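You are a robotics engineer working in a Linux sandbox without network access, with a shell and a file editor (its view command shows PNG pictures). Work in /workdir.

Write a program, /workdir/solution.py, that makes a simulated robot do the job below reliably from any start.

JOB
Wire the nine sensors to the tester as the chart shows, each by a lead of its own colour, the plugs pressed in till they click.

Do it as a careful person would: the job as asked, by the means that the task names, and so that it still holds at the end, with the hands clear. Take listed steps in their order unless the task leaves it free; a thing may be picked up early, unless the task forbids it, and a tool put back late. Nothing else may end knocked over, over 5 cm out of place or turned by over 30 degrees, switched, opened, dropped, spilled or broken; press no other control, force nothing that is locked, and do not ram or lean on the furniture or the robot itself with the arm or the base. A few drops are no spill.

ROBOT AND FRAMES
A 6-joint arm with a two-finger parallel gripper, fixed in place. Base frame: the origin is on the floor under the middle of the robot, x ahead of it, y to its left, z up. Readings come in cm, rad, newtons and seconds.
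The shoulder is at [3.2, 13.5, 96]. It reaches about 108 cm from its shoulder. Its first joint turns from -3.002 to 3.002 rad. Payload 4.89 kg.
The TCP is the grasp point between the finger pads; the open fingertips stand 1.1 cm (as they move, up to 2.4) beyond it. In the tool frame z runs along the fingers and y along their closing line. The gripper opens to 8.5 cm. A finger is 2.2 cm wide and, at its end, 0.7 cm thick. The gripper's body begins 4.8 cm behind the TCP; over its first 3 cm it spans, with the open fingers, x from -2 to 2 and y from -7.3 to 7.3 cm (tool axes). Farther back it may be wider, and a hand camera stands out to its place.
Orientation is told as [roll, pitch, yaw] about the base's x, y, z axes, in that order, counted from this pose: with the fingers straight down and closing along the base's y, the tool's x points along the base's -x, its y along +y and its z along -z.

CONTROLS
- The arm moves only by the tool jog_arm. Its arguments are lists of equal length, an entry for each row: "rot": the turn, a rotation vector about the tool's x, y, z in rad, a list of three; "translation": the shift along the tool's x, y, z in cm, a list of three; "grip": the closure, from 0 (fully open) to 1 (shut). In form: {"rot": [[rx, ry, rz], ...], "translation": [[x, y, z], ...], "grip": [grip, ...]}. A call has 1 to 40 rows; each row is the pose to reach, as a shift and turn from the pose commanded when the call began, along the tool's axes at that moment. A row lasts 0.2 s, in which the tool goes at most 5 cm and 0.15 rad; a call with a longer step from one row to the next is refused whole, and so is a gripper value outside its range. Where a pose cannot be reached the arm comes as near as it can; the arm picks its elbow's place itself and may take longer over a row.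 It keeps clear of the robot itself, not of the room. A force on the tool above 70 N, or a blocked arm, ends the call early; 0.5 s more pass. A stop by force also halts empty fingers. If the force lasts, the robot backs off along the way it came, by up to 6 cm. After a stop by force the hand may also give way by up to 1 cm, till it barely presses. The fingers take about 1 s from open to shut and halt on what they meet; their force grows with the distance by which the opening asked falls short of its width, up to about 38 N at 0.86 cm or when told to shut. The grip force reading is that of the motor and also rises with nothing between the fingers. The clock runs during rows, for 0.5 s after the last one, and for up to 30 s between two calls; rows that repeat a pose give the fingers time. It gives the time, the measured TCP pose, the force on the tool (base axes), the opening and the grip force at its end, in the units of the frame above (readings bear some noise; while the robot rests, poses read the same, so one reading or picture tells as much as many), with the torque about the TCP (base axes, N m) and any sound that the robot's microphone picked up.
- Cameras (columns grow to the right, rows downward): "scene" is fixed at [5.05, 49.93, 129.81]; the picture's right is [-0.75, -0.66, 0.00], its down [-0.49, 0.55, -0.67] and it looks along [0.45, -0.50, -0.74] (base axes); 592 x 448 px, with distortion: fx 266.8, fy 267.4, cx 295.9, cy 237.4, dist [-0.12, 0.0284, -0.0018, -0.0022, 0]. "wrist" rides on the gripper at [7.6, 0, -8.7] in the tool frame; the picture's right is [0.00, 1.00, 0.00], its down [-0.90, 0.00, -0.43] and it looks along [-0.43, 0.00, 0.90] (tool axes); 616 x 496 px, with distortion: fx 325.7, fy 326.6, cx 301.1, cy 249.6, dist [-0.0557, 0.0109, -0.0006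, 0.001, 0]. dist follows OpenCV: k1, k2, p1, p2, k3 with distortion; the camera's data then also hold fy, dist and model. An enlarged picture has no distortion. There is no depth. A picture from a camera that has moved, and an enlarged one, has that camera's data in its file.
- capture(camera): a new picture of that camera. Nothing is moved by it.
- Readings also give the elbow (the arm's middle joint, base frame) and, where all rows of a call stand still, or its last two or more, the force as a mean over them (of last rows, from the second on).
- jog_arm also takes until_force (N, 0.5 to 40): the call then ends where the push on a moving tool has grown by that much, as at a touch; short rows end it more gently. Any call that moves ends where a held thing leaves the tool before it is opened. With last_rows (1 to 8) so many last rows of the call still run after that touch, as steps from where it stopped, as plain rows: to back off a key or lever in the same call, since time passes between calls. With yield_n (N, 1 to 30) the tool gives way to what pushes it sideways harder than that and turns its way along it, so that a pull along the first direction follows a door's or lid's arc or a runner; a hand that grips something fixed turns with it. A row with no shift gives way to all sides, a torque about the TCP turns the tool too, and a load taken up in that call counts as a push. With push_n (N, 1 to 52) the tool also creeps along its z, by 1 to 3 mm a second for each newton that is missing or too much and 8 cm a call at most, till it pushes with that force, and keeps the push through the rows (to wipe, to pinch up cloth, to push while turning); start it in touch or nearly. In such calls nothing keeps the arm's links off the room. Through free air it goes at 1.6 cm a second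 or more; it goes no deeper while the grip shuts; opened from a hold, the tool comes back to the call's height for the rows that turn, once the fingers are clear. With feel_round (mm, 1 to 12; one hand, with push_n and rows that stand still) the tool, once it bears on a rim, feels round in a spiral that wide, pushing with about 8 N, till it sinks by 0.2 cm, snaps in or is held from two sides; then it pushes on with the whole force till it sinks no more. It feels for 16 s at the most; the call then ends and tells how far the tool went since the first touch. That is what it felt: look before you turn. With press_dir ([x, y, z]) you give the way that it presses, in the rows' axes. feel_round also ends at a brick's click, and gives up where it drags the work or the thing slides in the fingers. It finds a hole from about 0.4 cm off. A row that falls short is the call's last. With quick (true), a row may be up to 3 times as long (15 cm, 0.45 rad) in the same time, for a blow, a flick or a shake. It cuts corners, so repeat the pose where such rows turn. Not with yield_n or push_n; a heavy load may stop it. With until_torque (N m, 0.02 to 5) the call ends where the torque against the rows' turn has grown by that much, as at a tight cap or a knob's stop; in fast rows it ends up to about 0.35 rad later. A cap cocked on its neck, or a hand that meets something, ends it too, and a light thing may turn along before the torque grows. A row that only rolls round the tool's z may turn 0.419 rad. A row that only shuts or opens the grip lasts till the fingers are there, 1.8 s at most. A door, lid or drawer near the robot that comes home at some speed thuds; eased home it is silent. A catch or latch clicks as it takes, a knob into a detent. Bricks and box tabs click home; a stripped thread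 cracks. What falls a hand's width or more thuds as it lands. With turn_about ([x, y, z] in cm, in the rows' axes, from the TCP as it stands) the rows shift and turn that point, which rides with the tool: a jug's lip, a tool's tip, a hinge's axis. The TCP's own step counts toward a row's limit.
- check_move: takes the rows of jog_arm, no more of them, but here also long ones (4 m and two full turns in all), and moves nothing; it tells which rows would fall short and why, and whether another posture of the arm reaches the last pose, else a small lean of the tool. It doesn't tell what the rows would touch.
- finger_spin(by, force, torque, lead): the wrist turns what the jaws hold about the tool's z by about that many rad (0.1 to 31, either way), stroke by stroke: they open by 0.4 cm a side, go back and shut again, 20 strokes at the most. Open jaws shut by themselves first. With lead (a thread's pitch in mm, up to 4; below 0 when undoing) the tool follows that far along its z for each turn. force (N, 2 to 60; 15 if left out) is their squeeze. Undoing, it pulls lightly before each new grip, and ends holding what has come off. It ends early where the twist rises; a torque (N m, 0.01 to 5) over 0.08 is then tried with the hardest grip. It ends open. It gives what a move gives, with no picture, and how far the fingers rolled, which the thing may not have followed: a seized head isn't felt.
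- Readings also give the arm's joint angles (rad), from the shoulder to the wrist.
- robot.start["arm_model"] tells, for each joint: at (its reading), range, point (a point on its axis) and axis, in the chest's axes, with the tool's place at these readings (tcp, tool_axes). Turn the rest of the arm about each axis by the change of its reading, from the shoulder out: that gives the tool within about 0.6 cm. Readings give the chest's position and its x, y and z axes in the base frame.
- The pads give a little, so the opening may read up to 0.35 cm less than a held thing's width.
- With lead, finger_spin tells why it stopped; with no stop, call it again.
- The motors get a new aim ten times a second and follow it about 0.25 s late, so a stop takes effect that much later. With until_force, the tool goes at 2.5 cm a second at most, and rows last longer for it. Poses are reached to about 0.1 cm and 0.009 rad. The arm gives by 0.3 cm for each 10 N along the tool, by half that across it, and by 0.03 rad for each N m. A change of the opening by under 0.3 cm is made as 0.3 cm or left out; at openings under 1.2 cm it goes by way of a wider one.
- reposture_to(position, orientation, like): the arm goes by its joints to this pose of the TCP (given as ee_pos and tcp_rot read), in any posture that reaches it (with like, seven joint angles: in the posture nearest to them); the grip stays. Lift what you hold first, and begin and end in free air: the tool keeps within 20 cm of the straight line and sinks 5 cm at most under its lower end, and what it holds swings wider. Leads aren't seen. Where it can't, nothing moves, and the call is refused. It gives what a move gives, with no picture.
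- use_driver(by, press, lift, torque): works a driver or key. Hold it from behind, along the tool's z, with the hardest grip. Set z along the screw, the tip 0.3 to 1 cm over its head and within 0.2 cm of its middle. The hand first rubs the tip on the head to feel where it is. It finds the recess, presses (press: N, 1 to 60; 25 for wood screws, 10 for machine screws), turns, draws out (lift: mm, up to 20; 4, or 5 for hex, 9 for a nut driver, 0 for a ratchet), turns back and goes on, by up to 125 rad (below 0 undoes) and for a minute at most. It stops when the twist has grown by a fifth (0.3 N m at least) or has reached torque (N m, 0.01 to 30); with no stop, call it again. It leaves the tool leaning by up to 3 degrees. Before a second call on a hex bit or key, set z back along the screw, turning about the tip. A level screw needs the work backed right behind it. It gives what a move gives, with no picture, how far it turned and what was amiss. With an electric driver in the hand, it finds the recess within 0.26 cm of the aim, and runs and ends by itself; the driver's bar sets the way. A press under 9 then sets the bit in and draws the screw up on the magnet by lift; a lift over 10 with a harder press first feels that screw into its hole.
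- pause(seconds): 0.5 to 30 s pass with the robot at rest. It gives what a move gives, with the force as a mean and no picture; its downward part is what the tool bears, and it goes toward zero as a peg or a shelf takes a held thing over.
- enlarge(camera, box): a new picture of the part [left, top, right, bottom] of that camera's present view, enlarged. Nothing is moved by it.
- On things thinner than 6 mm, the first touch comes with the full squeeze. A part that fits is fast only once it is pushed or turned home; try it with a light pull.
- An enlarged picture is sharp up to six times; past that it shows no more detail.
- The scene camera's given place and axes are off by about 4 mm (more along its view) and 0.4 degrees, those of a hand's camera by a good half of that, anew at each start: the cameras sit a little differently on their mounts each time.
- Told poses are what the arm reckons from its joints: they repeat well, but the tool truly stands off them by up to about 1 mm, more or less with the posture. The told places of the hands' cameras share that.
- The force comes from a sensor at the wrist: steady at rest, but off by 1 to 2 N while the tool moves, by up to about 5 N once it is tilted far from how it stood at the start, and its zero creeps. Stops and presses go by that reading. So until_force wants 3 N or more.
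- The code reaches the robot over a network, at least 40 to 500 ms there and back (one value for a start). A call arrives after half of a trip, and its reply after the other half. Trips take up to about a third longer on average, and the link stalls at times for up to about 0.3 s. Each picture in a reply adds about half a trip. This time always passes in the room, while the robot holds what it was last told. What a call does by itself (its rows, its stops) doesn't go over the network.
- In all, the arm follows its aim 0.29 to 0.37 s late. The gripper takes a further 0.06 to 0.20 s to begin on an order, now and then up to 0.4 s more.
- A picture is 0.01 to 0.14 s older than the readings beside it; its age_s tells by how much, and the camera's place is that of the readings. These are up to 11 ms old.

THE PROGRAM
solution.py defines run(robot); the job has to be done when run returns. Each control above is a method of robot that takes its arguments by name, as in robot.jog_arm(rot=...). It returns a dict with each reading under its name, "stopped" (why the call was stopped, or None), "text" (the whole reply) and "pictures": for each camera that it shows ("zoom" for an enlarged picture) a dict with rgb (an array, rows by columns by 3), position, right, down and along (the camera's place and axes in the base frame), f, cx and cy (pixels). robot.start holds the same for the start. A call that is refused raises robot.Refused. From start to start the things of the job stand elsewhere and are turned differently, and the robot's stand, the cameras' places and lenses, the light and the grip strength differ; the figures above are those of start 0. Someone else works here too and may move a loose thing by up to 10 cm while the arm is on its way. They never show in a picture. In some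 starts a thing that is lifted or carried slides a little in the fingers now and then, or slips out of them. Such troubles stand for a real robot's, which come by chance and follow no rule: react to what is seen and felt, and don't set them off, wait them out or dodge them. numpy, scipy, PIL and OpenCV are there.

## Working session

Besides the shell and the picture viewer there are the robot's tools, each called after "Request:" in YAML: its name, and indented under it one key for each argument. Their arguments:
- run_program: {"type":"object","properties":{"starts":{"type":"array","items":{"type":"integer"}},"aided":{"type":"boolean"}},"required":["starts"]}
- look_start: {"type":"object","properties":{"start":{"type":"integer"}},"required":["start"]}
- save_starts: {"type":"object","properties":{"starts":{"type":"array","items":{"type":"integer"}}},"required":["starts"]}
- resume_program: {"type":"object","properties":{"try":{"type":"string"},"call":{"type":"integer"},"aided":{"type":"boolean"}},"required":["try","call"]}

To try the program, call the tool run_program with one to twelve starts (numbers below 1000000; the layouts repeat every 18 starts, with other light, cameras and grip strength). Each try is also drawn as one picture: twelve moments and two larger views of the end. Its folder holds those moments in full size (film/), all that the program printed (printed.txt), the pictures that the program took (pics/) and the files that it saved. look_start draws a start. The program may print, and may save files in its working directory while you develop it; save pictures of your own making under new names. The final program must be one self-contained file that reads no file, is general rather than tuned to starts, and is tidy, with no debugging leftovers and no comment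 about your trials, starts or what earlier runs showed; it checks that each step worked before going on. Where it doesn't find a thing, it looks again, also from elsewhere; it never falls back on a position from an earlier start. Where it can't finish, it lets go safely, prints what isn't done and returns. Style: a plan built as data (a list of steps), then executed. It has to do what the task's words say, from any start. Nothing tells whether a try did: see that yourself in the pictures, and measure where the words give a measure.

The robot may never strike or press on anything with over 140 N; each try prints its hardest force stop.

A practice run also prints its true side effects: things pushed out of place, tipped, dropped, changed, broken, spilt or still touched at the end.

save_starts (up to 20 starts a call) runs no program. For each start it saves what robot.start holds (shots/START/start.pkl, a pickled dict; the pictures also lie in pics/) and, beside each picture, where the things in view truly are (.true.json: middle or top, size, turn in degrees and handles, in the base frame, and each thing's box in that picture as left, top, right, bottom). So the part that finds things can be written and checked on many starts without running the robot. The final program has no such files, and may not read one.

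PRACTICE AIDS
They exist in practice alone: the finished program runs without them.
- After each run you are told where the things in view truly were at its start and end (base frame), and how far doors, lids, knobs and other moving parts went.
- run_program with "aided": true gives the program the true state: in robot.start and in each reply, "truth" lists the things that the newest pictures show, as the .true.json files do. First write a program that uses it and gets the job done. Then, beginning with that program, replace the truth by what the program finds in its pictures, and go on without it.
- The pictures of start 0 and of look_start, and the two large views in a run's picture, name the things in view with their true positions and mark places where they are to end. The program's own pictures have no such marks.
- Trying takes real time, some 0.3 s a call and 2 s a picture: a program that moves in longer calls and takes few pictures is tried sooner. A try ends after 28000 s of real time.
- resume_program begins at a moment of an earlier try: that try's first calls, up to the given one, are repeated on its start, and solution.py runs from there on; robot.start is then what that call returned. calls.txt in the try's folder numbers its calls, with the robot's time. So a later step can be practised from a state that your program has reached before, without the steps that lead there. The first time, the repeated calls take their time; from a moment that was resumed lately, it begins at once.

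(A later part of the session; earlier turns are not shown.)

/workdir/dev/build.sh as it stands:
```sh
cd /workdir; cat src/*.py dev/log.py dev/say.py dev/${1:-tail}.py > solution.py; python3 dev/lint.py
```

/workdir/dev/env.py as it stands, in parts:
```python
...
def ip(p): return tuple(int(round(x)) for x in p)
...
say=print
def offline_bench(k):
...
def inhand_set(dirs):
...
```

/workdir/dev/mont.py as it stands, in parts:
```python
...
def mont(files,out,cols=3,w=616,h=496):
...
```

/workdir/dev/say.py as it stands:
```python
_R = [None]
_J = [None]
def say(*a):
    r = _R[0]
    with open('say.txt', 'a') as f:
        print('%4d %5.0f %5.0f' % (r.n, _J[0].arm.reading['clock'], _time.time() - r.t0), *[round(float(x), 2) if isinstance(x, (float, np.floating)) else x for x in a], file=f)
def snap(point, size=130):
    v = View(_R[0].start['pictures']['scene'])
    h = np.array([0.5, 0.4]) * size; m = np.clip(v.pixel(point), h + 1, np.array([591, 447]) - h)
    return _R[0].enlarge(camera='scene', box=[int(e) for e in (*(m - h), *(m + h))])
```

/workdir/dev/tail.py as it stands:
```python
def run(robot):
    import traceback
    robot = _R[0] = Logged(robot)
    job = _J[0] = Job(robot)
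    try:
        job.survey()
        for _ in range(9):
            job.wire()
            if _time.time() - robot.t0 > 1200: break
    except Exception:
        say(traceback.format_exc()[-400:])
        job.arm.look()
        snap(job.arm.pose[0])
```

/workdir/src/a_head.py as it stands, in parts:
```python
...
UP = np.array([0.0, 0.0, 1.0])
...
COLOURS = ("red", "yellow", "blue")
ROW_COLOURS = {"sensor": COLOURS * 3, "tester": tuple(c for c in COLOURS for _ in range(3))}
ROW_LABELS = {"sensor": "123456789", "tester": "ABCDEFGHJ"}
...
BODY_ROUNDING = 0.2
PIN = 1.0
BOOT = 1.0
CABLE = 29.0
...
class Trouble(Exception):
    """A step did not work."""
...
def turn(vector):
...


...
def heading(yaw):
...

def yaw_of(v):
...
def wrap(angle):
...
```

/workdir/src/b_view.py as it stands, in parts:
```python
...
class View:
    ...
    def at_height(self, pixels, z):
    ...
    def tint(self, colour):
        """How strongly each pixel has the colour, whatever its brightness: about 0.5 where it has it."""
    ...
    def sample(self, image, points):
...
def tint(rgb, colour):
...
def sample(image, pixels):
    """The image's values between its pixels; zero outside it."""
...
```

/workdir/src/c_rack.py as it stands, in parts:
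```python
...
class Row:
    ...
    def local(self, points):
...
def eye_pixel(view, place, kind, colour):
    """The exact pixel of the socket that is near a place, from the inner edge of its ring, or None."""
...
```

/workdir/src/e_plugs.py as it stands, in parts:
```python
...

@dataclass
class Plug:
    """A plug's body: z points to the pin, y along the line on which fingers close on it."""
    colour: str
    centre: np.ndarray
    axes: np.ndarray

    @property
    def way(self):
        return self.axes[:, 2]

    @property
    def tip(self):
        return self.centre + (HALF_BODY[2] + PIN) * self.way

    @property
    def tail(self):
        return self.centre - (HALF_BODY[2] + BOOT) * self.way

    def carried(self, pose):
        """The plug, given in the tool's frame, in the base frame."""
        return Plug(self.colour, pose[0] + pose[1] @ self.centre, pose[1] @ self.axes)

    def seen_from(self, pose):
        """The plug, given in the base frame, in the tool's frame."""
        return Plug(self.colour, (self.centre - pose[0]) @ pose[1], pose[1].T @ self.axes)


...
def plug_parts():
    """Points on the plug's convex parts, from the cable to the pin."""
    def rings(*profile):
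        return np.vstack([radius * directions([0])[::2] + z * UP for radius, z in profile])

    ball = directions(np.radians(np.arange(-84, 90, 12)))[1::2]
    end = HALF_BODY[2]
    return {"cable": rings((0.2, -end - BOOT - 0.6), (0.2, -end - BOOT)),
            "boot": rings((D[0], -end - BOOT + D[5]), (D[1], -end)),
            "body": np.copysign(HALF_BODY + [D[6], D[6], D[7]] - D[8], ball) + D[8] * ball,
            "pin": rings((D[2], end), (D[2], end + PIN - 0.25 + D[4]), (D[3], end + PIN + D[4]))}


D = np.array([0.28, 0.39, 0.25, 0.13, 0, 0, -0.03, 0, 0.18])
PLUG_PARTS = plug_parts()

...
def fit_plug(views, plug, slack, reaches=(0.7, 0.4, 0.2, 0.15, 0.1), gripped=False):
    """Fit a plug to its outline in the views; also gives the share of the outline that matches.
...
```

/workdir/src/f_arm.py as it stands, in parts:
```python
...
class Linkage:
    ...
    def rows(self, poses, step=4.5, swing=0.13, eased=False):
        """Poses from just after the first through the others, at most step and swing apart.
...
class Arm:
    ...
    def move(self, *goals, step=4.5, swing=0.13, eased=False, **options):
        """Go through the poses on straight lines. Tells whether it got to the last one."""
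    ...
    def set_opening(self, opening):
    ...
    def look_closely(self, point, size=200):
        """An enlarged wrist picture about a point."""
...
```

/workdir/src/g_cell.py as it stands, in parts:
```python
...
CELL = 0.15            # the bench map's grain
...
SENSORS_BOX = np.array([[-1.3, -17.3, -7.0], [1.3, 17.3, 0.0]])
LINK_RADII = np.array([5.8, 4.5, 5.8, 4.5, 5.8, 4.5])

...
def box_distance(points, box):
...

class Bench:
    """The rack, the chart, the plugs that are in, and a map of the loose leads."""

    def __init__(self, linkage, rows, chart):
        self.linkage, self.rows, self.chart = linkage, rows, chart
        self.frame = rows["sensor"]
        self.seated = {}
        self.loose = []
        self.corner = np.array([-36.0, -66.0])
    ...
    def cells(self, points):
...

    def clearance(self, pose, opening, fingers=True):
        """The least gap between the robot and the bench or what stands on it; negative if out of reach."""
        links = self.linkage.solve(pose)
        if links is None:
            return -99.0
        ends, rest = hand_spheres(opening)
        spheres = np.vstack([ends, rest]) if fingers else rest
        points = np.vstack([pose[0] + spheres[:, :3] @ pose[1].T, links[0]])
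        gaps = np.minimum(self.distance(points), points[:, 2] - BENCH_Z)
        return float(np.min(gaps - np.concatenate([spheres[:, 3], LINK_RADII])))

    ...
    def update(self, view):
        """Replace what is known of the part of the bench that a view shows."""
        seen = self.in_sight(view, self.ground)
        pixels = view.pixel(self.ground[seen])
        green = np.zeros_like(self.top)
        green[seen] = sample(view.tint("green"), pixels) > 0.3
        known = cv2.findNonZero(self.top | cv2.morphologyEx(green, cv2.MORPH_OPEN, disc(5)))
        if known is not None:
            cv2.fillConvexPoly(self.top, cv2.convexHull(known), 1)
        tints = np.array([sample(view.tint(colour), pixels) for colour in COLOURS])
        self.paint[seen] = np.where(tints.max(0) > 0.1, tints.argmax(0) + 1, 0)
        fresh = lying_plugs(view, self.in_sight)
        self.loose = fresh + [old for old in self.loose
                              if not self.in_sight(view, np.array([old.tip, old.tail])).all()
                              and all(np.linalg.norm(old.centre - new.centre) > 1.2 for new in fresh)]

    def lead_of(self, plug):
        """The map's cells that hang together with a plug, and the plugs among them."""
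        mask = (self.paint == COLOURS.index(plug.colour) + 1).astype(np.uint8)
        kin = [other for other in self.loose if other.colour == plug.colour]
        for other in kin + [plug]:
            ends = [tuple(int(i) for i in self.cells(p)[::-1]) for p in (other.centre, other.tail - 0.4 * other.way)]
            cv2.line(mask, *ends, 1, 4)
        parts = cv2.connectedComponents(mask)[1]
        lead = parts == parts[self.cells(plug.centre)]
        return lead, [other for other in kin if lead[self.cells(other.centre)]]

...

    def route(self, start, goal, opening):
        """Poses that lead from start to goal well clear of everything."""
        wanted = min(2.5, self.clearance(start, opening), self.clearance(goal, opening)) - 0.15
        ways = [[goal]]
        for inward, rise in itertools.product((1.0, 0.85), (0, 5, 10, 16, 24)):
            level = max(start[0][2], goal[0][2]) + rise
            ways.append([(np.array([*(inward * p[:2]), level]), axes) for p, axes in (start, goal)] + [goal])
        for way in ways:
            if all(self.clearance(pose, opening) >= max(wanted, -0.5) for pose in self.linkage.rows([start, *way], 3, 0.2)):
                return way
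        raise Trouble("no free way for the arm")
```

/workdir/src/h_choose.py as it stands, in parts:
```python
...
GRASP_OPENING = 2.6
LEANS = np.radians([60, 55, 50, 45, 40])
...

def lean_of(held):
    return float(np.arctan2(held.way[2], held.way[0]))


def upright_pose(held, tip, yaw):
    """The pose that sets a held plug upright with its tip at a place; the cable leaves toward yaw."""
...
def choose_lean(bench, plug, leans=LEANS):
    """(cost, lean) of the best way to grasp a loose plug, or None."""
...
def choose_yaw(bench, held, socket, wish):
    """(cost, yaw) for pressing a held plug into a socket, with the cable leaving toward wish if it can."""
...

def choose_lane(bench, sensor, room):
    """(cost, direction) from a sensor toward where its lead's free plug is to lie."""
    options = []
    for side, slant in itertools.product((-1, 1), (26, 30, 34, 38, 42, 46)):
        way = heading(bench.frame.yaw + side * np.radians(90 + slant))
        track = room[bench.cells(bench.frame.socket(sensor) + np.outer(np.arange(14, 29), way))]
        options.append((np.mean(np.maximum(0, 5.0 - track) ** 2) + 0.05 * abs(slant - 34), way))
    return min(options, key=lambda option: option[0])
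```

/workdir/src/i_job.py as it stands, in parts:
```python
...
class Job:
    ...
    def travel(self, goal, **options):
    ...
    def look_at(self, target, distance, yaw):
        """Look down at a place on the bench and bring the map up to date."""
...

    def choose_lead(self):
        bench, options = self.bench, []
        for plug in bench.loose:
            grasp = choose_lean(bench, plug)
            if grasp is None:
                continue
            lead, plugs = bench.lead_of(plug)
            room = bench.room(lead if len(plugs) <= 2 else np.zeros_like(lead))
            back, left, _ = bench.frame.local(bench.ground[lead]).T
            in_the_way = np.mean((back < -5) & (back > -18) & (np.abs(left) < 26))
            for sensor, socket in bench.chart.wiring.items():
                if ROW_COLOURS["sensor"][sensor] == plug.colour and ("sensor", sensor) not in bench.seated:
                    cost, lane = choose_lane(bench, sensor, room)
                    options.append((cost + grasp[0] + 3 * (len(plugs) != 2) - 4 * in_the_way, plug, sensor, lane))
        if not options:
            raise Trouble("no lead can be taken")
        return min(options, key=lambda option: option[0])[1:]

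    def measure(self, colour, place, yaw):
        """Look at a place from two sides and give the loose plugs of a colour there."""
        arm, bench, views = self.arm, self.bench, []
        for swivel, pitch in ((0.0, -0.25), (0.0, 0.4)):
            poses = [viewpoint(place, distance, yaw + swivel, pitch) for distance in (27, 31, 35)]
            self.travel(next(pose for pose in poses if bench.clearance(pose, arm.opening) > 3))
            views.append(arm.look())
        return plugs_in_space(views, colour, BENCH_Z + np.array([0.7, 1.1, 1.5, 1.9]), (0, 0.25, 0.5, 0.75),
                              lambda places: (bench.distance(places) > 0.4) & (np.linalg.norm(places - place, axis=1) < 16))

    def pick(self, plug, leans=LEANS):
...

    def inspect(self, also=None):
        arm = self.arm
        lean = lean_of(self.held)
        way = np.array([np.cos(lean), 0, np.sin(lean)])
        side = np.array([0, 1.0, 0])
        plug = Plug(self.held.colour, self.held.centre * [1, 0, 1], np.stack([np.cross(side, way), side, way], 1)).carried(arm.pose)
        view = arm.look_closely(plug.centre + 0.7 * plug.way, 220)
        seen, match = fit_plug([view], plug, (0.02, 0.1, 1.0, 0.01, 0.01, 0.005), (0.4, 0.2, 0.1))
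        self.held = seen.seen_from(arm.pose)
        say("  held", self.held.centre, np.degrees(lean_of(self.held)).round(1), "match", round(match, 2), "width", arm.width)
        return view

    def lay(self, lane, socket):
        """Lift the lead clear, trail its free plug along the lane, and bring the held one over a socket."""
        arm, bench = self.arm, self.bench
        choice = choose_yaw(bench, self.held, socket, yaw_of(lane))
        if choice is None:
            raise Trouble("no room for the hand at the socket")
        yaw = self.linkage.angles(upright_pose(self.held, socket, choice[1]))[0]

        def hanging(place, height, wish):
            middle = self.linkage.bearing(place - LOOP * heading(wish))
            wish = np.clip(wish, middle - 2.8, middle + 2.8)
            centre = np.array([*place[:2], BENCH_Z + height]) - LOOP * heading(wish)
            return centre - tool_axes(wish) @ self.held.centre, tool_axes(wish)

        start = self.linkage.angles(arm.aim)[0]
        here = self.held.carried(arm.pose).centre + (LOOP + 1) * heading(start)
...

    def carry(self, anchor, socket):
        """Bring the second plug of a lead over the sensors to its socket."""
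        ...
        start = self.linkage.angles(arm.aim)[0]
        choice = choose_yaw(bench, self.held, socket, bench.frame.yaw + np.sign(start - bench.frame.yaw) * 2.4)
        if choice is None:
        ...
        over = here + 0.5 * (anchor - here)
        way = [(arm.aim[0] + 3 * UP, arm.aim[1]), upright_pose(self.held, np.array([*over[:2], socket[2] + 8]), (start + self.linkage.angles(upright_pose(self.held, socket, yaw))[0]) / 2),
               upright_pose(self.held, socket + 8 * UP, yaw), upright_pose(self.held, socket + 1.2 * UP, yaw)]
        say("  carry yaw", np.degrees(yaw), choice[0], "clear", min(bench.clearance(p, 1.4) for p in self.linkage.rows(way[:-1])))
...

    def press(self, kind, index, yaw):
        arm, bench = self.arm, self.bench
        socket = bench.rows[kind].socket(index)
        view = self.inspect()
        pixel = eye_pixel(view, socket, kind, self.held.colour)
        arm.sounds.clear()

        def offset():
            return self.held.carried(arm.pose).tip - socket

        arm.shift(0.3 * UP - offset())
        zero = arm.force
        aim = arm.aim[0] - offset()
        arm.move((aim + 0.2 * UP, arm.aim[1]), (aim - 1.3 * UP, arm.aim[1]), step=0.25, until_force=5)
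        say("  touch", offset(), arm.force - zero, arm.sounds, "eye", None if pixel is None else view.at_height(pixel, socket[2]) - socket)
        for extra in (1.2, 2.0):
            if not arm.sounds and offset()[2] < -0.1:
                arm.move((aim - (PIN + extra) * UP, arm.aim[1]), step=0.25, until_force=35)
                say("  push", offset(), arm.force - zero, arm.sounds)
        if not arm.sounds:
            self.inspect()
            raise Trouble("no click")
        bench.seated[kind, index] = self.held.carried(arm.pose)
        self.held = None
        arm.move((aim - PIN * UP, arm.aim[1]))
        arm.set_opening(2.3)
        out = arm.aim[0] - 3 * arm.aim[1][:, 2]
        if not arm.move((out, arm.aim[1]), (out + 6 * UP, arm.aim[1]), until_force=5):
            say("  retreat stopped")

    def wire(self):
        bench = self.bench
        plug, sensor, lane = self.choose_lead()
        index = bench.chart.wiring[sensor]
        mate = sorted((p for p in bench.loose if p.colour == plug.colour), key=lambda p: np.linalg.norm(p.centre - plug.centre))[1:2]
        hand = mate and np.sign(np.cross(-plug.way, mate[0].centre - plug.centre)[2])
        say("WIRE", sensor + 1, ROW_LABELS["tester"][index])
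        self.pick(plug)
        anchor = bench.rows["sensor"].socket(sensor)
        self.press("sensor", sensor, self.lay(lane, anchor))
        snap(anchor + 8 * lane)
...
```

```bash
cd /workdir && python3 - <<'E'
p='/workdir/src/e_plugs.py'; s=open(p).read()
a=s.index('    return {"cable": rings'); b=s.index('PLUG_PARTS = ')
s=s[:a]+'''    return {"cable": rings((0.2, -end - BOOT - 0.6), (0.2, -end - BOOT)),
            "boot": rings((0.283, -end - BOOT), (0.387, -end)),
            "body": np.copysign([0.47, 0.47, end - BODY_ROUNDING], ball) + BODY_ROUNDING * ball,
            "pin": rings((0.25, end), (0.25, end + PIN - 0.25), (0.13, end + PIN))}


'''+s[b:]
open(p,'w').write(s)
E
cat > tmp/t1.py <<'E'
exec(open('/workdir/dev/env.py').read())
S=inhand_set(sorted(glob.glob('/workdir/runs/007*')+glob.glob('/workdir/runs/010*')))
t=time.time()
for s in S:
    if s['pitch']>0: lean=s['pitch']+90-s['tilt']
    out=[]
    for l0 in np.radians([42,52,62]):
        way=np.array([np.cos(l0),0,np.sin(l0)]); side=np.array([0,1.,0])
        p=Plug(s['colour'],np.array([-0.5,0,2.35]),np.stack([np.cross(side,way),side,way],1)).carried(s['pose'])
        p,m=fit_plug([s['view']],p,(0.01,0.1,1,0.01,0.01,0.01),(0.5,0.25),True)
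        q,m=fit_plug([s['view']],p,(10,10,10,0.02,10,0.01),(0.15,0.1,0.06,0.04),True); h=q.seen_from(s['pose'])
        out.append((round(m,2),round(np.degrees(lean_of(h))-lean,1),(h.centre-s['centre'])))
    print(s['f'][14:],s['colour'][0],round(s['pitch']),'true',round(lean),[(float(o[0]),float(o[1])) for o in out],max(out,key=lambda o:o[0])[2])
print(time.time()-t)
E
python3 tmp/t1.py
```

```text
007_start0/pics/023_zoom.png y 60 true 60 [(1.0, -0.7), (1.0, -0.7), (1.0, -0.7)] [ 0.09 -0.04  0.08]
007_start0/pics/028_zoom.png y -30 true 60 [(0.82, -6.5), (0.98, -0.7), (0.98, -0.7)] [0.01 0.03 0.01]
007_start1/pics/023_zoom.png b 60 true 60 [(0.78, -20.1), (0.99, -0.5), (0.99, -0.5)] [0.04 0.05 0.02]
007_start1/pics/029_zoom.png b -30 true 60 [(0.77, -13.1), (0.94, -0.0), (0.94, -0.1)] [0.15 0.04 0.02]
007_start3/pics/063_zoom.png y 60 true 60 [(0.82, -28.9), (0.99, -0.6), (0.99, -0.6)] [-0.06 -0.01 -0.01]
007_start3/pics/067_zoom.png y -30 true 60 [(0.77, -16.5), (0.98, -0.9), (0.98, -0.8)] [0.01 0.04 0.07]
007_start4/pics/023_zoom.png y 60 true 60 [(0.67, -27.4), (0.92, -0.8), (0.91, -0.7)] [-0.03 -0.03  0.05]
007_start4/pics/028_zoom.png y -30 true 60 [(0.76, -23.2), (0.99, -0.9), (0.99, -0.9)] [-0.02  0.07  0.07]
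007_start4/pics/033_zoom.png y -34 true 60 [(0.76, -6.7), (0.99, 0.1), (0.99, 0.2)] [-0.08 -0.01  0.07]
010_start0/pics/024_zoom.png y 60 true 60 [(1.0, -0.7), (1.0, -0.6), (1.0, -0.6)] [ 0.08 -0.02  0.09]
010_start0/pics/033_zoom.png y -30 true 60 [(0.85, -4.9), (0.98, -0.8), (0.98, -0.8)] [ 0.06  0.04 -0.05]
010_start0/pics/054_zoom.png y 47 true 57 [(0.98, -0.7), (0.98, -0.7), (0.98, -0.7)] [ 0.03  0.07 -0.07]
010_start0/pics/057_zoom.png y -40 true 57 [(0.99, -0.9), (0.99, -0.9), (0.99, -0.9)] [-0.06  0.01  0.  ]
010_start0/pics/060_zoom.png y -40 true 57 [(0.99, -1.0), (0.99, -1.0), (0.99, -1.1)] [-0.03  0.02  0.04]
010_start1/pics/024_zoom.png b 60 true 60 [(0.86, -5.4), (1.0, -0.6), (1.0, -0.6)] [ 0.02 -0.01  0.05]
010_start1/pics/032_zoom.png b -30 true 60 [(0.85, -3.4), (0.94, 0.0), (0.94, 0.0)] [ 0.09 -0.05 -0.  ]
010_start1/pics/053_zoom.png b 26 true 45 [(1.0, 0.0), (1.0, 0.0), (0.74, 17.6)] [ 0.01  0.01 -0.04]
010_start1/pics/056_zoom.png b -39 true 45 [(0.99, -0.2), (0.99, -0.2), (0.99, -0.2)] [ 0.06  0.05 -0.01]
010_start1/pics/075_zoom.png y 60 true 60 [(0.77, -22.9), (1.0, -0.5), (1.0, -0.5)] [-0.01  0.02 -0.01]
010_start1/pics/082_zoom.png y -30 true 60 [(0.76, -13.7), (0.98, -0.3), (0.98, -0.3)] [ 0.04 -0.01 -0.04]
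010_start1/pics/102_zoom.png y 54 true 54 [(0.88, -15.5), (1.0, -0.7), (1.0, -0.7)] [ 0.08 -0.09  0.05]
010_start1/pics/105_zoom.png y -40 true 54 [(0.99, -1.3), (0.99, -1.3), (0.99, -1.3)] [-0.01 -0.03  0.04]
010_start1/pics/108_zoom.png y -40 true 54 [(0.86, -16.0), (1.0, -1.4), (0.99, -1.4)] [ 0.03 -0.01 -0.01]
010_start4/pics/025_zoom.png y 60 true 60 [(0.63, -24.3), (0.91, -0.6), (0.9, -0.6)] [-0.01  0.    0.05]
010_start4/pics/032_zoom.png y -30 true 60 [(0.74, -22.0), (0.97, -1.0), (0.97, -1.0)] [-0.03 -0.02  0.03]
010_start4/pics/053_zoom.png y 41 true 58 [(0.99, -0.2), (1.0, -0.2), (1.0, -0.2)] [-0.   -0.03  0.01]
010_start4/pics/056_zoom.png y -50 true 58 [(0.97, -0.7), (0.97, -0.7), (0.97, -0.7)] [-0.03  0.    0.12]
010_start4/pics/062_zoom.png y -52 true 58 [(0.8, 5.9), (0.7, -5.9), (0.8, 6.9)] [ 0.36  0.07 -0.09]
2.0474088191986084
```

```bash
cd /workdir
python3 - <<'E'
p='/workdir/src/e_plugs.py'; s=open(p).read()
s=s.rstrip('\n')+'''


def gripped_plug(view, pose, guess):
    """Where the plug sits between the fingers, in the tool's frame, or None if it is not seen clearly."""
    best, best_match = None, 0.85
    for shift, swing in itertools.product((0, -0.8, 0.8, -1.5, 1.5), (0, 0.2, -0.2, 0.4, -0.4)):
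        axes = turn([0, np.pi / 2 - guess.lean - swing, 0])
        plug = Plug(guess.colour, guess.centre * [1, 0, 1] + shift * axes[:, 2], axes).carried(pose)
        plug, _ = fit_plug([view], plug, (0.01, 0.1, 1.0, 0.01, 0.01, 0.01), (0.5, 0.25), gripped=True)
        plug, match = fit_plug([view], plug, (9, 9, 9, 0.02, 9, 0.01), (0.15, 0.1, 0.06, 0.04), gripped=True)
        if match > best_match:
            best, best_match = plug.seen_from(pose), match
        if match > 0.95:
            break
    say("  held", best and (best.centre, round(np.degrees(best.lean), 1).item()), best_match)
    return best


'''
s=s.replace('''    def carried(self, pose):''','''    @property
    def lean(self):
        """In the tool's frame: 0 if it lies across the fingers, a right angle if it points along them."""
        return float(np.arctan2(self.way[2], self.way[0]))

    def carried(self, pose):''')
open(p,'w').write(s)

p='/workdir/src/g_cell.py'; s=open(p).read()
a=s.index('    def lead_of'); b=s.index('    def route')
s=s[:a]+'''    def trace(self, plug):
        """Follow a loose plug's cable on the map."""
        paint = cv2.GaussianBlur(np.float32(self.paint == COLOURS.index(plug.colour) + 1), (0, 0), 1.2)
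        kin = [other for other in self.loose if other.colour == plug.colour and other is not plug]
        bends = np.linspace(-0.7, 0.7, 15)
        points, yaw, curl = [plug.tail], yaw_of(-plug.way), 0.0
        while len(points) < 2.2 * CABLE:
            for other in kin if len(points) > 1.5 * CABLE else ():
                if np.linalg.norm(other.tail - points[-1]) < 1.2:
                    return Lead(plug, other, np.array(points), curl)
            ahead = points[-1] + np.array([np.outer([0.4, 0.8, 1.2], heading(yaw + bend)) for bend in bends])
            score = paint[self.cells(ahead)].mean(1) * (1 - 0.6 * bends ** 2)
            if score.max() < 0.08:
                break
            yaw, curl = yaw + bends[score.argmax()], curl + bends[score.argmax()]
            points.append(points[-1] + 0.5 * heading(yaw))
        return Lead(plug, None, np.array(points), curl)

    def without(self, lead):
        """The map's paint with a lead taken away."""
        paint = self.paint.copy()
        for points, width in [(lead.cable, 1.3)] + [([plug.tail, plug.tip], 3.0) for plug in lead.plugs]:
            line = np.int32(self.cells(np.array(points))[::-1]).T
            cv2.polylines(paint, [line.copy()], False, 0, int(width / CELL))
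        return paint

    def take(self, lead):
        self.paint = self.without(lead)
        self.loose = [plug for plug in self.loose if all(plug is not end for end in lead.plugs)]

    def room(self, paint):
        """For each cell, the distance to the nearest lead or edge."""
        return cv2.distanceTransform(np.uint8((self.top > 0) & (paint == 0)), cv2.DIST_L2, 5) * CELL

'''+s[b:]
s=s.replace('''class Bench:''','''@dataclass
class Lead:
    """A loose lead, seen from one plug. curl is how far its cable turns to the left."""
    plug: Plug
    mate: Plug | None
    cable: np.ndarray
    curl: float

    @property
    def plugs(self):
        return [self.plug] + [self.mate] * (self.mate is not None)


class Bench:''')
s=s.replace('''    def clearance(self, pose, opening, fingers=True):''','''    def clearance(self, pose, opening, fingers=True, arches=False):''')
s=s.replace('''        return float(np.min(gaps - np''','''        if arches and self.seated:
            gaps = np.minimum(gaps, box_distance(self.frame.local(points), ARCHES_BOX))
        return float(np.min(gaps - np''')
s=s.replace('''LINK_RADII =''','''ARCHES_BOX = np.array([[-1.0, -20.0, 0.0], [12.0, 20.0, 14.0]])     # where the cables of wired leads may stand
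LINK_RADII =''')
a=s.index('    def route')
s=s[:a]+'''    def route(self, start, goal, opening):
        """Poses that lead from start to goal well clear of everything."""
        ways = [[goal]]
        for inward, rise in itertools.product((1.0, 0.85), (0, 5, 10, 16, 24)):
            level = max(start[0][2], goal[0][2]) + rise
            ways.append([(np.array([*(inward * p[:2]), level]), axes) for p, axes in (start, goal)] + [goal])
        for arches in (True, False):
            ends = [min(2.5, *(self.clearance(pose, opening, arches=a) for pose in (start, goal))) for a in (False, arches)]
            for way in ways:
                if all(self.clearance(pose, opening, arches=a) >= max(wanted, -20) - 0.15
                       for pose in self.linkage.rows([start, *way], 3, 0.2) for a, wanted in zip((False, arches), ends)):
                    return way
        raise Trouble("no free way for the arm")


'''
open(p,'w').write(s)

p='/workdir/src/h_choose.py'; s=open(p).read()
s=s.replace('''def lean_of(held):
    return float(np.arctan2(held.way[2], held.way[0]))


''','').replace("lean_of(held)","held.lean")
a=s.index('def choose_lane')
s=s[:a]+'''def choose_lane(bench, sensor, room, curl):
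    """(cost, direction) from a sensor toward where its lead's free plug is to lie.

    The cable's curl should keep it off the sensors, and the lane is best on the tester socket's side."""
    options = []
    for side, slant in itertools.product((-1, 1), (26, 30, 34, 38, 42, 46)):
        way = heading(bench.frame.yaw + side * np.radians(90 + slant))
        track = room[bench.cells(bench.frame.socket(sensor) + np.outer(np.arange(14, 29), way))]
        cost = np.mean(np.maximum(0, 5.0 - track) ** 2) + 0.05 * abs(slant - 34)
        options.append((cost + 4 * (side * curl > 0) + 3 * (side * (sensor - bench.chart.wiring[sensor]) < 0), way))
    return min(options, key=lambda option: option[0])


def choose_lead(bench, sensors):
    """The lead, sensor and lane that are best done next, or None."""
    options = []
    for plug in bench.loose:
        mine = [sensor for sensor in sensors if ROW_COLOURS["sensor"][sensor] == plug.colour]
        if not mine or (grasp := choose_lean(bench, plug)) is None:
            continue
        lead = bench.trace(plug)
        room = bench.room(bench.without(lead))
        back, left, _ = bench.frame.local(lead.cable).T
        in_the_way = np.mean((back < -5) & (back > -20) & (np.abs(left) < 30))
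        crossed = np.sum(~np.isin(bench.paint[bench.cells(lead.cable)], (0, COLOURS.index(plug.colour) + 1)))
        for sensor in mine:
            cost, lane = choose_lane(bench, sensor, room, lead.curl)
            cost += grasp[0] + 3 * (lead.mate is None) + 3 * min(crossed, 2) - 4 * in_the_way
            options.append((cost, lead, sensor, lane))
    return min(options, key=lambda option: option[0]) if options else None


'''
open(p,'w').write(s)

p='/workdir/src/i_job.py'; s=open(p).read()
a=s.index('    def choose_lead'); b=s.index('    def measure')
s=s[:a]+s[b:]
s=s.replace("for swivel, pitch in ((0.0, -0.25), (0.0, 0.4)):","for swivel, pitch in ((0.5, 0.4), (-0.5, 0.4)):")
s=s.replace("self.travel(next(pose for pose in poses if bench.clearance(pose, arm.opening) > 3))","self.travel(max(poses, key=lambda pose: min(2, bench.clearance(pose, arm.opening, arches=True))))")
s=s.replace("for distance in (27, 31, 35)]","for distance in (30, 34, 38)]")
a=s.index('    def inspect('); b=s.index('    def lay(')
s=s[:a]+'''    def inspect(self):
        """Measure how the plug sits in the fingers."""
        arm = self.arm
        if not 1.15 < arm.width < 1.6:
            raise Trouble("the fingers do not hold a plug")
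        view = arm.look_closely(arm.pose[0] + arm.pose[1] @ [-0.4, 0, 2.6], 240)
        self.held = gripped_plug(view, arm.pose, self.held) or self.held
        return view

'''+s[b:]
s=s.replace("choose_yaw(bench, self.held, socket, yaw_of(lane))","choose_yaw(bench, self.held, socket, bench.frame.yaw + 1.83 * np.sign(lane @ bench.frame.axes[:, 1]))")
s=s.replace("bench.frame.yaw + np.sign(start - bench.frame.yaw) * 2.4)","yaw_of(anchor - socket))")
s=s.replace("socket[2] + 8]","socket[2] + 12]").replace("socket + 8 * UP, yaw), up","socket + 12 * UP, yaw), up")
a=s.index('    def press(')
s=s[:a]+'''    def press(self, kind, index, yaw):
        arm, bench = self.arm, self.bench
        socket = bench.rows[kind].socket(index)

        def offset():
            return self.held.carried(arm.pose).tip - socket

        arm.sounds.clear()
        for miss in (0, 0, 0.25, -0.25):
            view = self.inspect()
            pixel = eye_pixel(view, socket, kind, self.held.colour)
            arm.move(upright_pose(self.held, socket + 0.4 * UP + miss * heading(yaw), yaw))
            zero = arm.force
            aim = arm.aim[0] - offset() + miss * heading(yaw)
            arm.move((aim + 0.2 * UP, arm.aim[1]), (aim - 1.3 * UP, arm.aim[1]), step=0.25, until_force=10)
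            say("  touch", offset(), arm.force - zero, arm.sounds, "eye", None if pixel is None else view.at_height(pixel, socket[2]) - socket)
            for extra in (1.2, 2.0):
                if not arm.sounds and offset()[2] < -0.22:
                    arm.move((aim - (PIN + extra) * UP, arm.aim[1]), step=0.25, until_force=35)
                    say("  push", offset(), arm.force - zero, arm.sounds)
            if arm.sounds:
                break
            self.inspect()
            arm.move((aim + 1.2 * UP, arm.aim[1]), step=1)
        else:
            raise Trouble("no click")
        bench.seated[kind, index] = self.held.carried(arm.pose)
        self.held = None
        arm.move((aim - PIN * UP, arm.aim[1]))
        arm.set_opening(2.3)
        out = arm.aim[0] - 4 * arm.aim[1][:, 2]
        if not arm.move((out, arm.aim[1]), (out + 10 * UP, arm.aim[1]), until_force=5):
            say("  RETREAT stopped")

    def wire(self):
        bench = self.bench
        cost, lead, sensor, lane = choose_lead(bench, [s for s in range(9) if ("sensor", s) not in bench.seated])
        plug = lead.plug
        index = bench.chart.wiring[sensor]
        side = np.sign(lane @ bench.frame.axes[:, 1])
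        say("WIRE", sensor + 1, ROW_LABELS["tester"][index], "cost", cost, "curl", lead.curl, "side", side, len(lead.cable) / 2, lead.mate is not None)
        try:
            self.pick(plug)
        except Trouble as trouble:
            say("TROUBLE", trouble)
            self.arm.set_opening(GRASP_OPENING)
            self.arm.shift(8 * UP)
            self.look_at(plug.centre, 36, bench.frame.yaw)
            return
        bench.take(lead)
        anchor = bench.rows["sensor"].socket(sensor)
        self.press("sensor", sensor, self.lay(lane, anchor))
        place = anchor + 20.5 * lane - 6 * UP
        mate = min(self.measure(plug.colour, place, yaw_of(-lane)), key=lambda p: np.linalg.norm(p.centre - place))
        say("  MATE along", (mate.centre - anchor) @ lane, "front", (mate.centre - anchor) @ np.cross(UP, lane) * side, "z", mate.centre[2],
            "turn front", side * np.degrees(wrap(yaw_of(mate.way) - yaw_of(lane))), "dip", np.degrees(np.arcsin(-mate.way[2])), "roll", np.degrees(np.arcsin(mate.axes[2, 1])))
        self.pick(mate, LEANS[LEANS - np.arcsin(-mate.way[2]) < 0.88])
        self.press("tester", index, self.carry(anchor, bench.rows["tester"].socket(index)))
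        self.look_at(bench.place(-6, 0, 0), 44, bench.frame.yaw)
        snap(bench.place(3, 0, 7))


'''
open(p,'w').write(s)
s=open('dev/tail.py').read().replace("for _ in range(9):\n","for _ in range(12):\n            if len(job.bench.seated) == 18: break\n").replace("1200","2400")
open('dev/tail.py','w').write(s)
E
sh dev/build.sh; cat >> dev/env.py <<'E'
def draw_map(b):
    im=np.array([[40,40,40],[0,0,255],[0,255,255],[255,80,0]],np.uint8)[b.paint]; im[(b.top>0)&(b.paint==0)]=(60,110,60)
    for p in b.loose:
        L=b.trace(p); line=np.int32(b.cells(L.cable)[::-1]).T.copy()
        cv2.polylines(im,[line],False,(255,255,255) if L.mate else (255,0,255),1)
        cv2.line(im,ip(b.cells(p.tail)[::-1]),ip(b.cells(p.tip)[::-1]),(0,0,0) if choose_lean(b,p) else (255,0,255),2)
    return im[::-1,::-1]
E
python3 - <<'E'
exec(open('/workdir/dev/env.py').read())
ims=[]
for k in (0,2,5,6,7,8):
    t=time.time(); b,V=offline_bench(k); ims.append(draw_map(b))
    print(k,[sum(p.colour==c for p in b.loose) for c in COLOURS],round(time.time()-t,1),end=' ')
    todo=list(range(9))
    while (c:=choose_lead(b,todo)):
        print((c[2]+1,round(float(c[0]),1)),end=''); b.take(c[1]); todo.remove(c[2])
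    print(round(time.time()-t,1))
mont(ims,'/workdir/tmp/m.png',2,880,467)
E
```

```text
0 [6, 6, 4] 2.1 (2, -4.0)(5, -1.1)(8, -0.9)(4, -0.6)(3, 0.7)(7, 3.7)(1, 8.1)2.8
2 [6, 6, 4] 2.1 (2, -4.0)(8, -3.1)(9, -2.9)(3, 3.0)(1, 6.0)(5, 6.0)(4, 9.0)(7, 9.7)3.1
5 [5, 6, 4] 2.1 (2, -4.0)(1, -3.1)(8, -2.5)(5, -0.1)(9, 0.0)(3, 3.0)(6, 6.0)(4, 6.0)2.9
6 [6, 6, 6] 2.1 (2, -4.0)(8, -2.8)(3, -0.1)(5, 0.0)(6, 0.0)(1, 0.0)(4, 3.0)(9, 5.1)(7, 9.0)3.1
7 [5, 6, 6] 2.0 (8, -4.0)(1, -3.1)(9, -2.3)(2, -0.3)(5, 2.8)(3, 3.0)(6, 6.0)2.8
8 [6, 6, 5] 2.0 (2, -1.9)(8, -3.0)(9, 0.0)(5, 0.0)(1, -1.0)(7, -1.0)(4, 3.0)2.7
```

View /workdir/tmp/m.png

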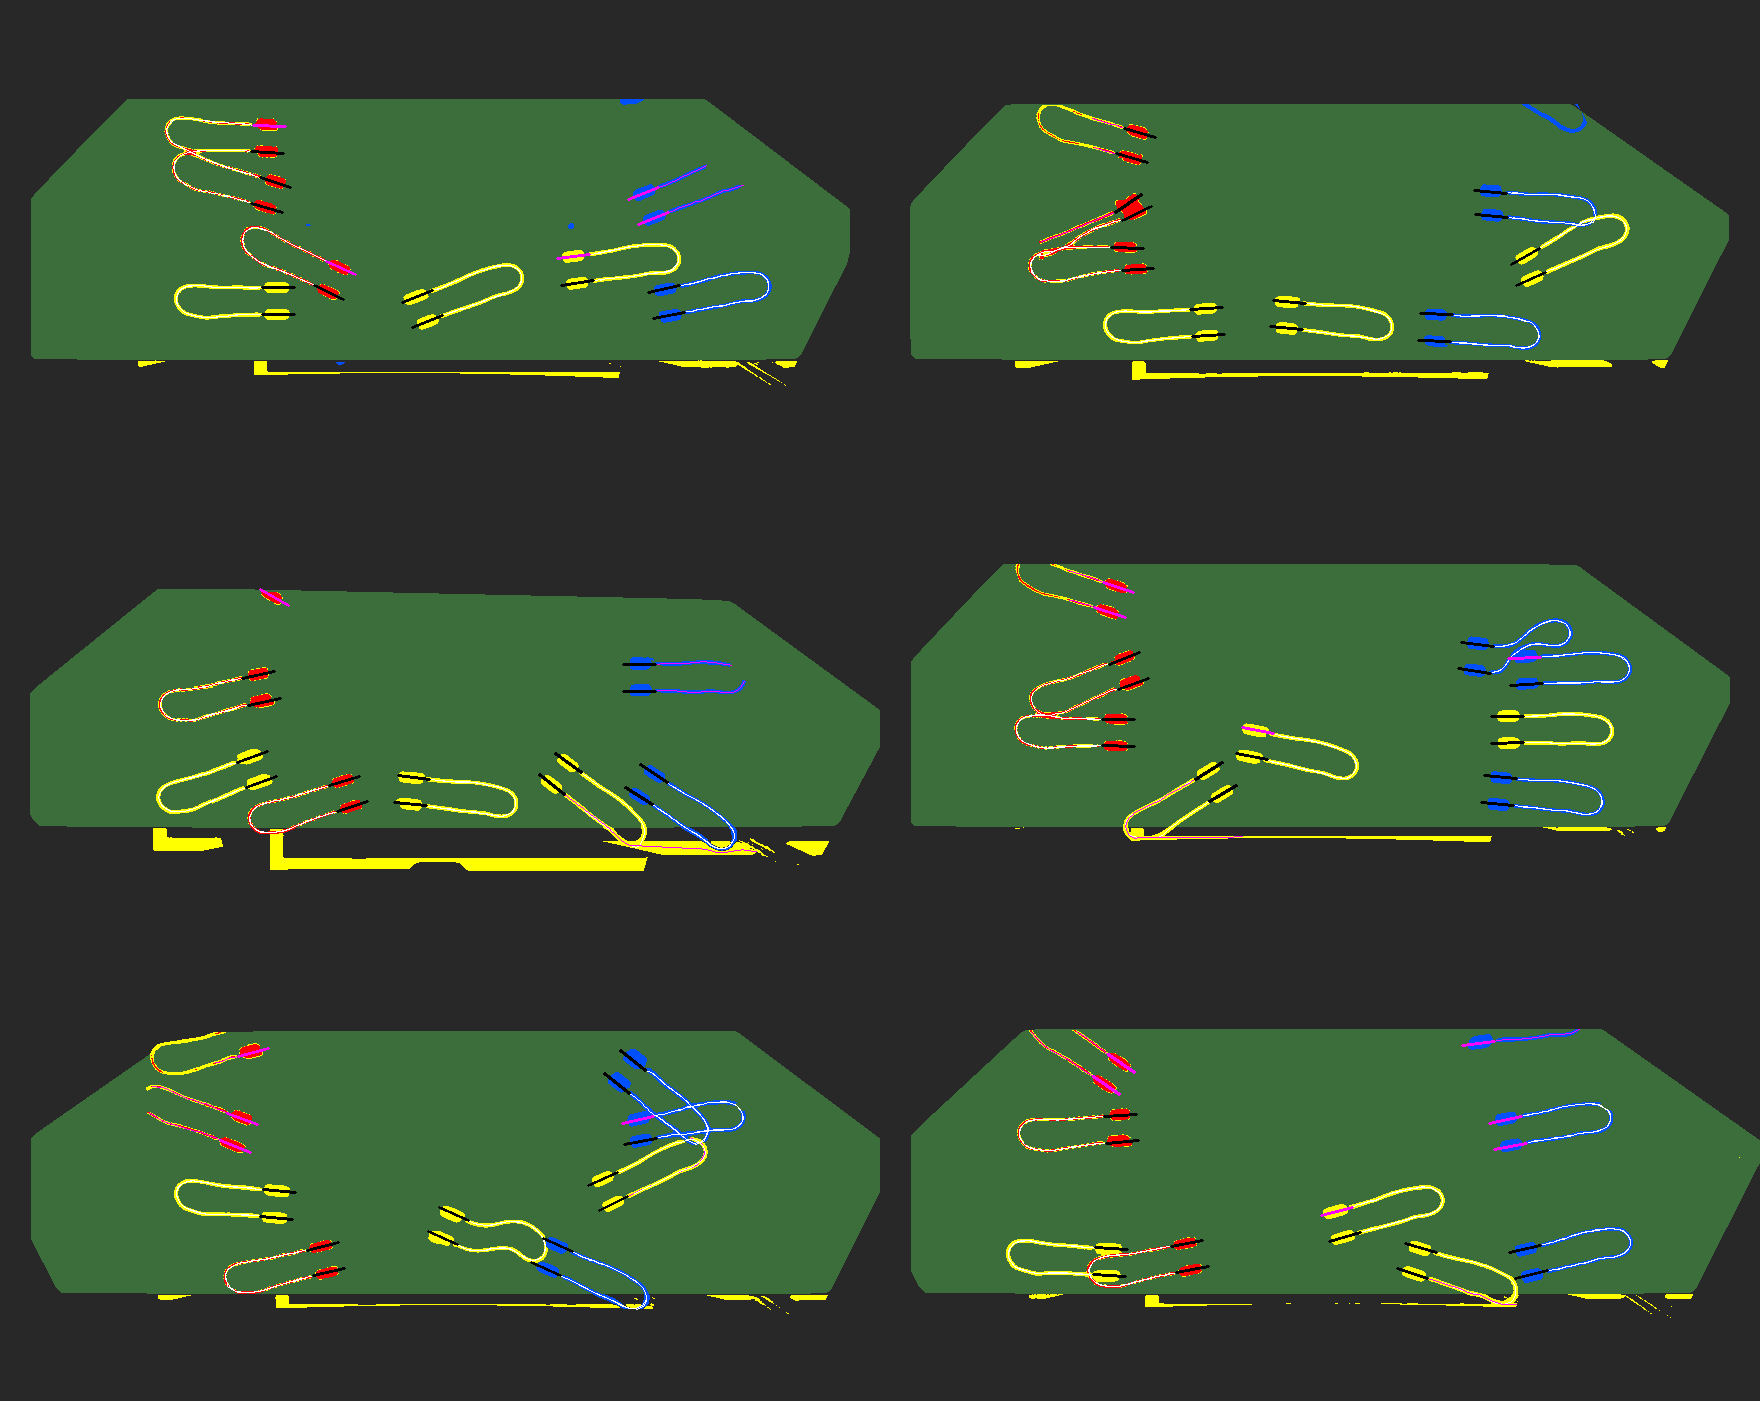

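```bash
cd /workdir && python3 - <<'E'
p='/workdir/src/g_cell.py'; s=open(p).read()
s=s.replace('''        tints = np.array([sample(view.tint(colour), pixels) for colour in COLOURS])
        self.paint[seen] = np.where(tints.max(0) > 0.1, tints.argmax(0) + 1, 0)
''','''        red, yellow, blue = (sample(view.tint(colour), pixels) for colour in COLOURS)
        # A thin red cable blurs into the green and then looks brownish.
        self.paint[seen] = np.select([red > np.maximum(yellow - 0.4, -0.12), yellow > 0.25, blue > 0.1], [1, 2, 3])
''')
open(p,'w').write(s)
exec(open('/workdir/dev/env.py').read())
for k in range(9):
    t=time.time(); b,V=offline_bench(k)
    print(k,[(p.colour[0],np.bincount(b.paint[b.cells(b.trace(p).cable)],minlength=4).tolist()) for p in b.loose if p.colour!='blue'][::2])
E
sh dev/build.sh
```

```text
0 [('y', [1, 0, 55, 0]), ('y', [0, 0, 57, 0]), ('r', [1, 55, 0, 0]), ('y', [0, 0, 57, 0]), ('y', [1, 0, 55, 0]), ('r', [0, 52, 0, 0])]
1 [('y', [2, 0, 55, 0]), ('y', [2, 0, 55, 0]), ('r', [1, 55, 0, 0]), ('r', [1, 55, 0, 0]), ('y', [1, 0, 55, 0]), ('r', [0, 62, 0, 0])]
2 [('y', [0, 0, 57, 0]), ('y', [3, 0, 54, 1]), ('r', [1, 55, 0, 0]), ('r', [1, 60, 0, 0]), ('y', [1, 0, 55, 0]), ('r', [3, 52, 0, 0])]
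3 [('y', [2, 0, 54, 0]), ('y', [2, 0, 24, 0]), ('r', [1, 55, 0, 0]), ('y', [1, 0, 55, 0]), ('r', [0, 56, 0, 0]), ('r', [0, 1, 0, 0])]
4 [('y', [0, 0, 56, 0]), ('y', [0, 0, 57, 0]), ('r', [1, 54, 0, 0]), ('r', [1, 55, 0, 0]), ('y', [1, 0, 55, 0]), ('r', [1, 23, 0, 0])]
5 [('y', [0, 0, 58, 0]), ('y', [0, 0, 57, 0]), ('r', [1, 55, 0, 0]), ('r', [1, 55, 0, 0]), ('y', [1, 0, 55, 0]), ('r', [1, 0, 0, 0])]
6 [('y', [0, 0, 57, 0]), ('y', [0, 0, 56, 0]), ('r', [1, 61, 0, 0]), ('r', [0, 56, 0, 0]), ('y', [0, 0, 64, 0]), ('r', [0, 17, 0, 0])]
7 [('y', [1, 0, 55, 1]), ('y', [1, 0, 55, 1]), ('r', [2, 54, 0, 0]), ('r', [0, 24, 0, 0]), ('y', [0, 0, 56, 0]), ('r', [1, 53, 0, 0])]
8 [('y', [0, 0, 56, 0]), ('y', [1, 0, 55, 0]), ('r', [2, 53, 1, 0]), ('y', [1, 0, 28, 0]), ('y', [0, 1, 55, 0]), ('r', [1, 24, 0, 0])]
```

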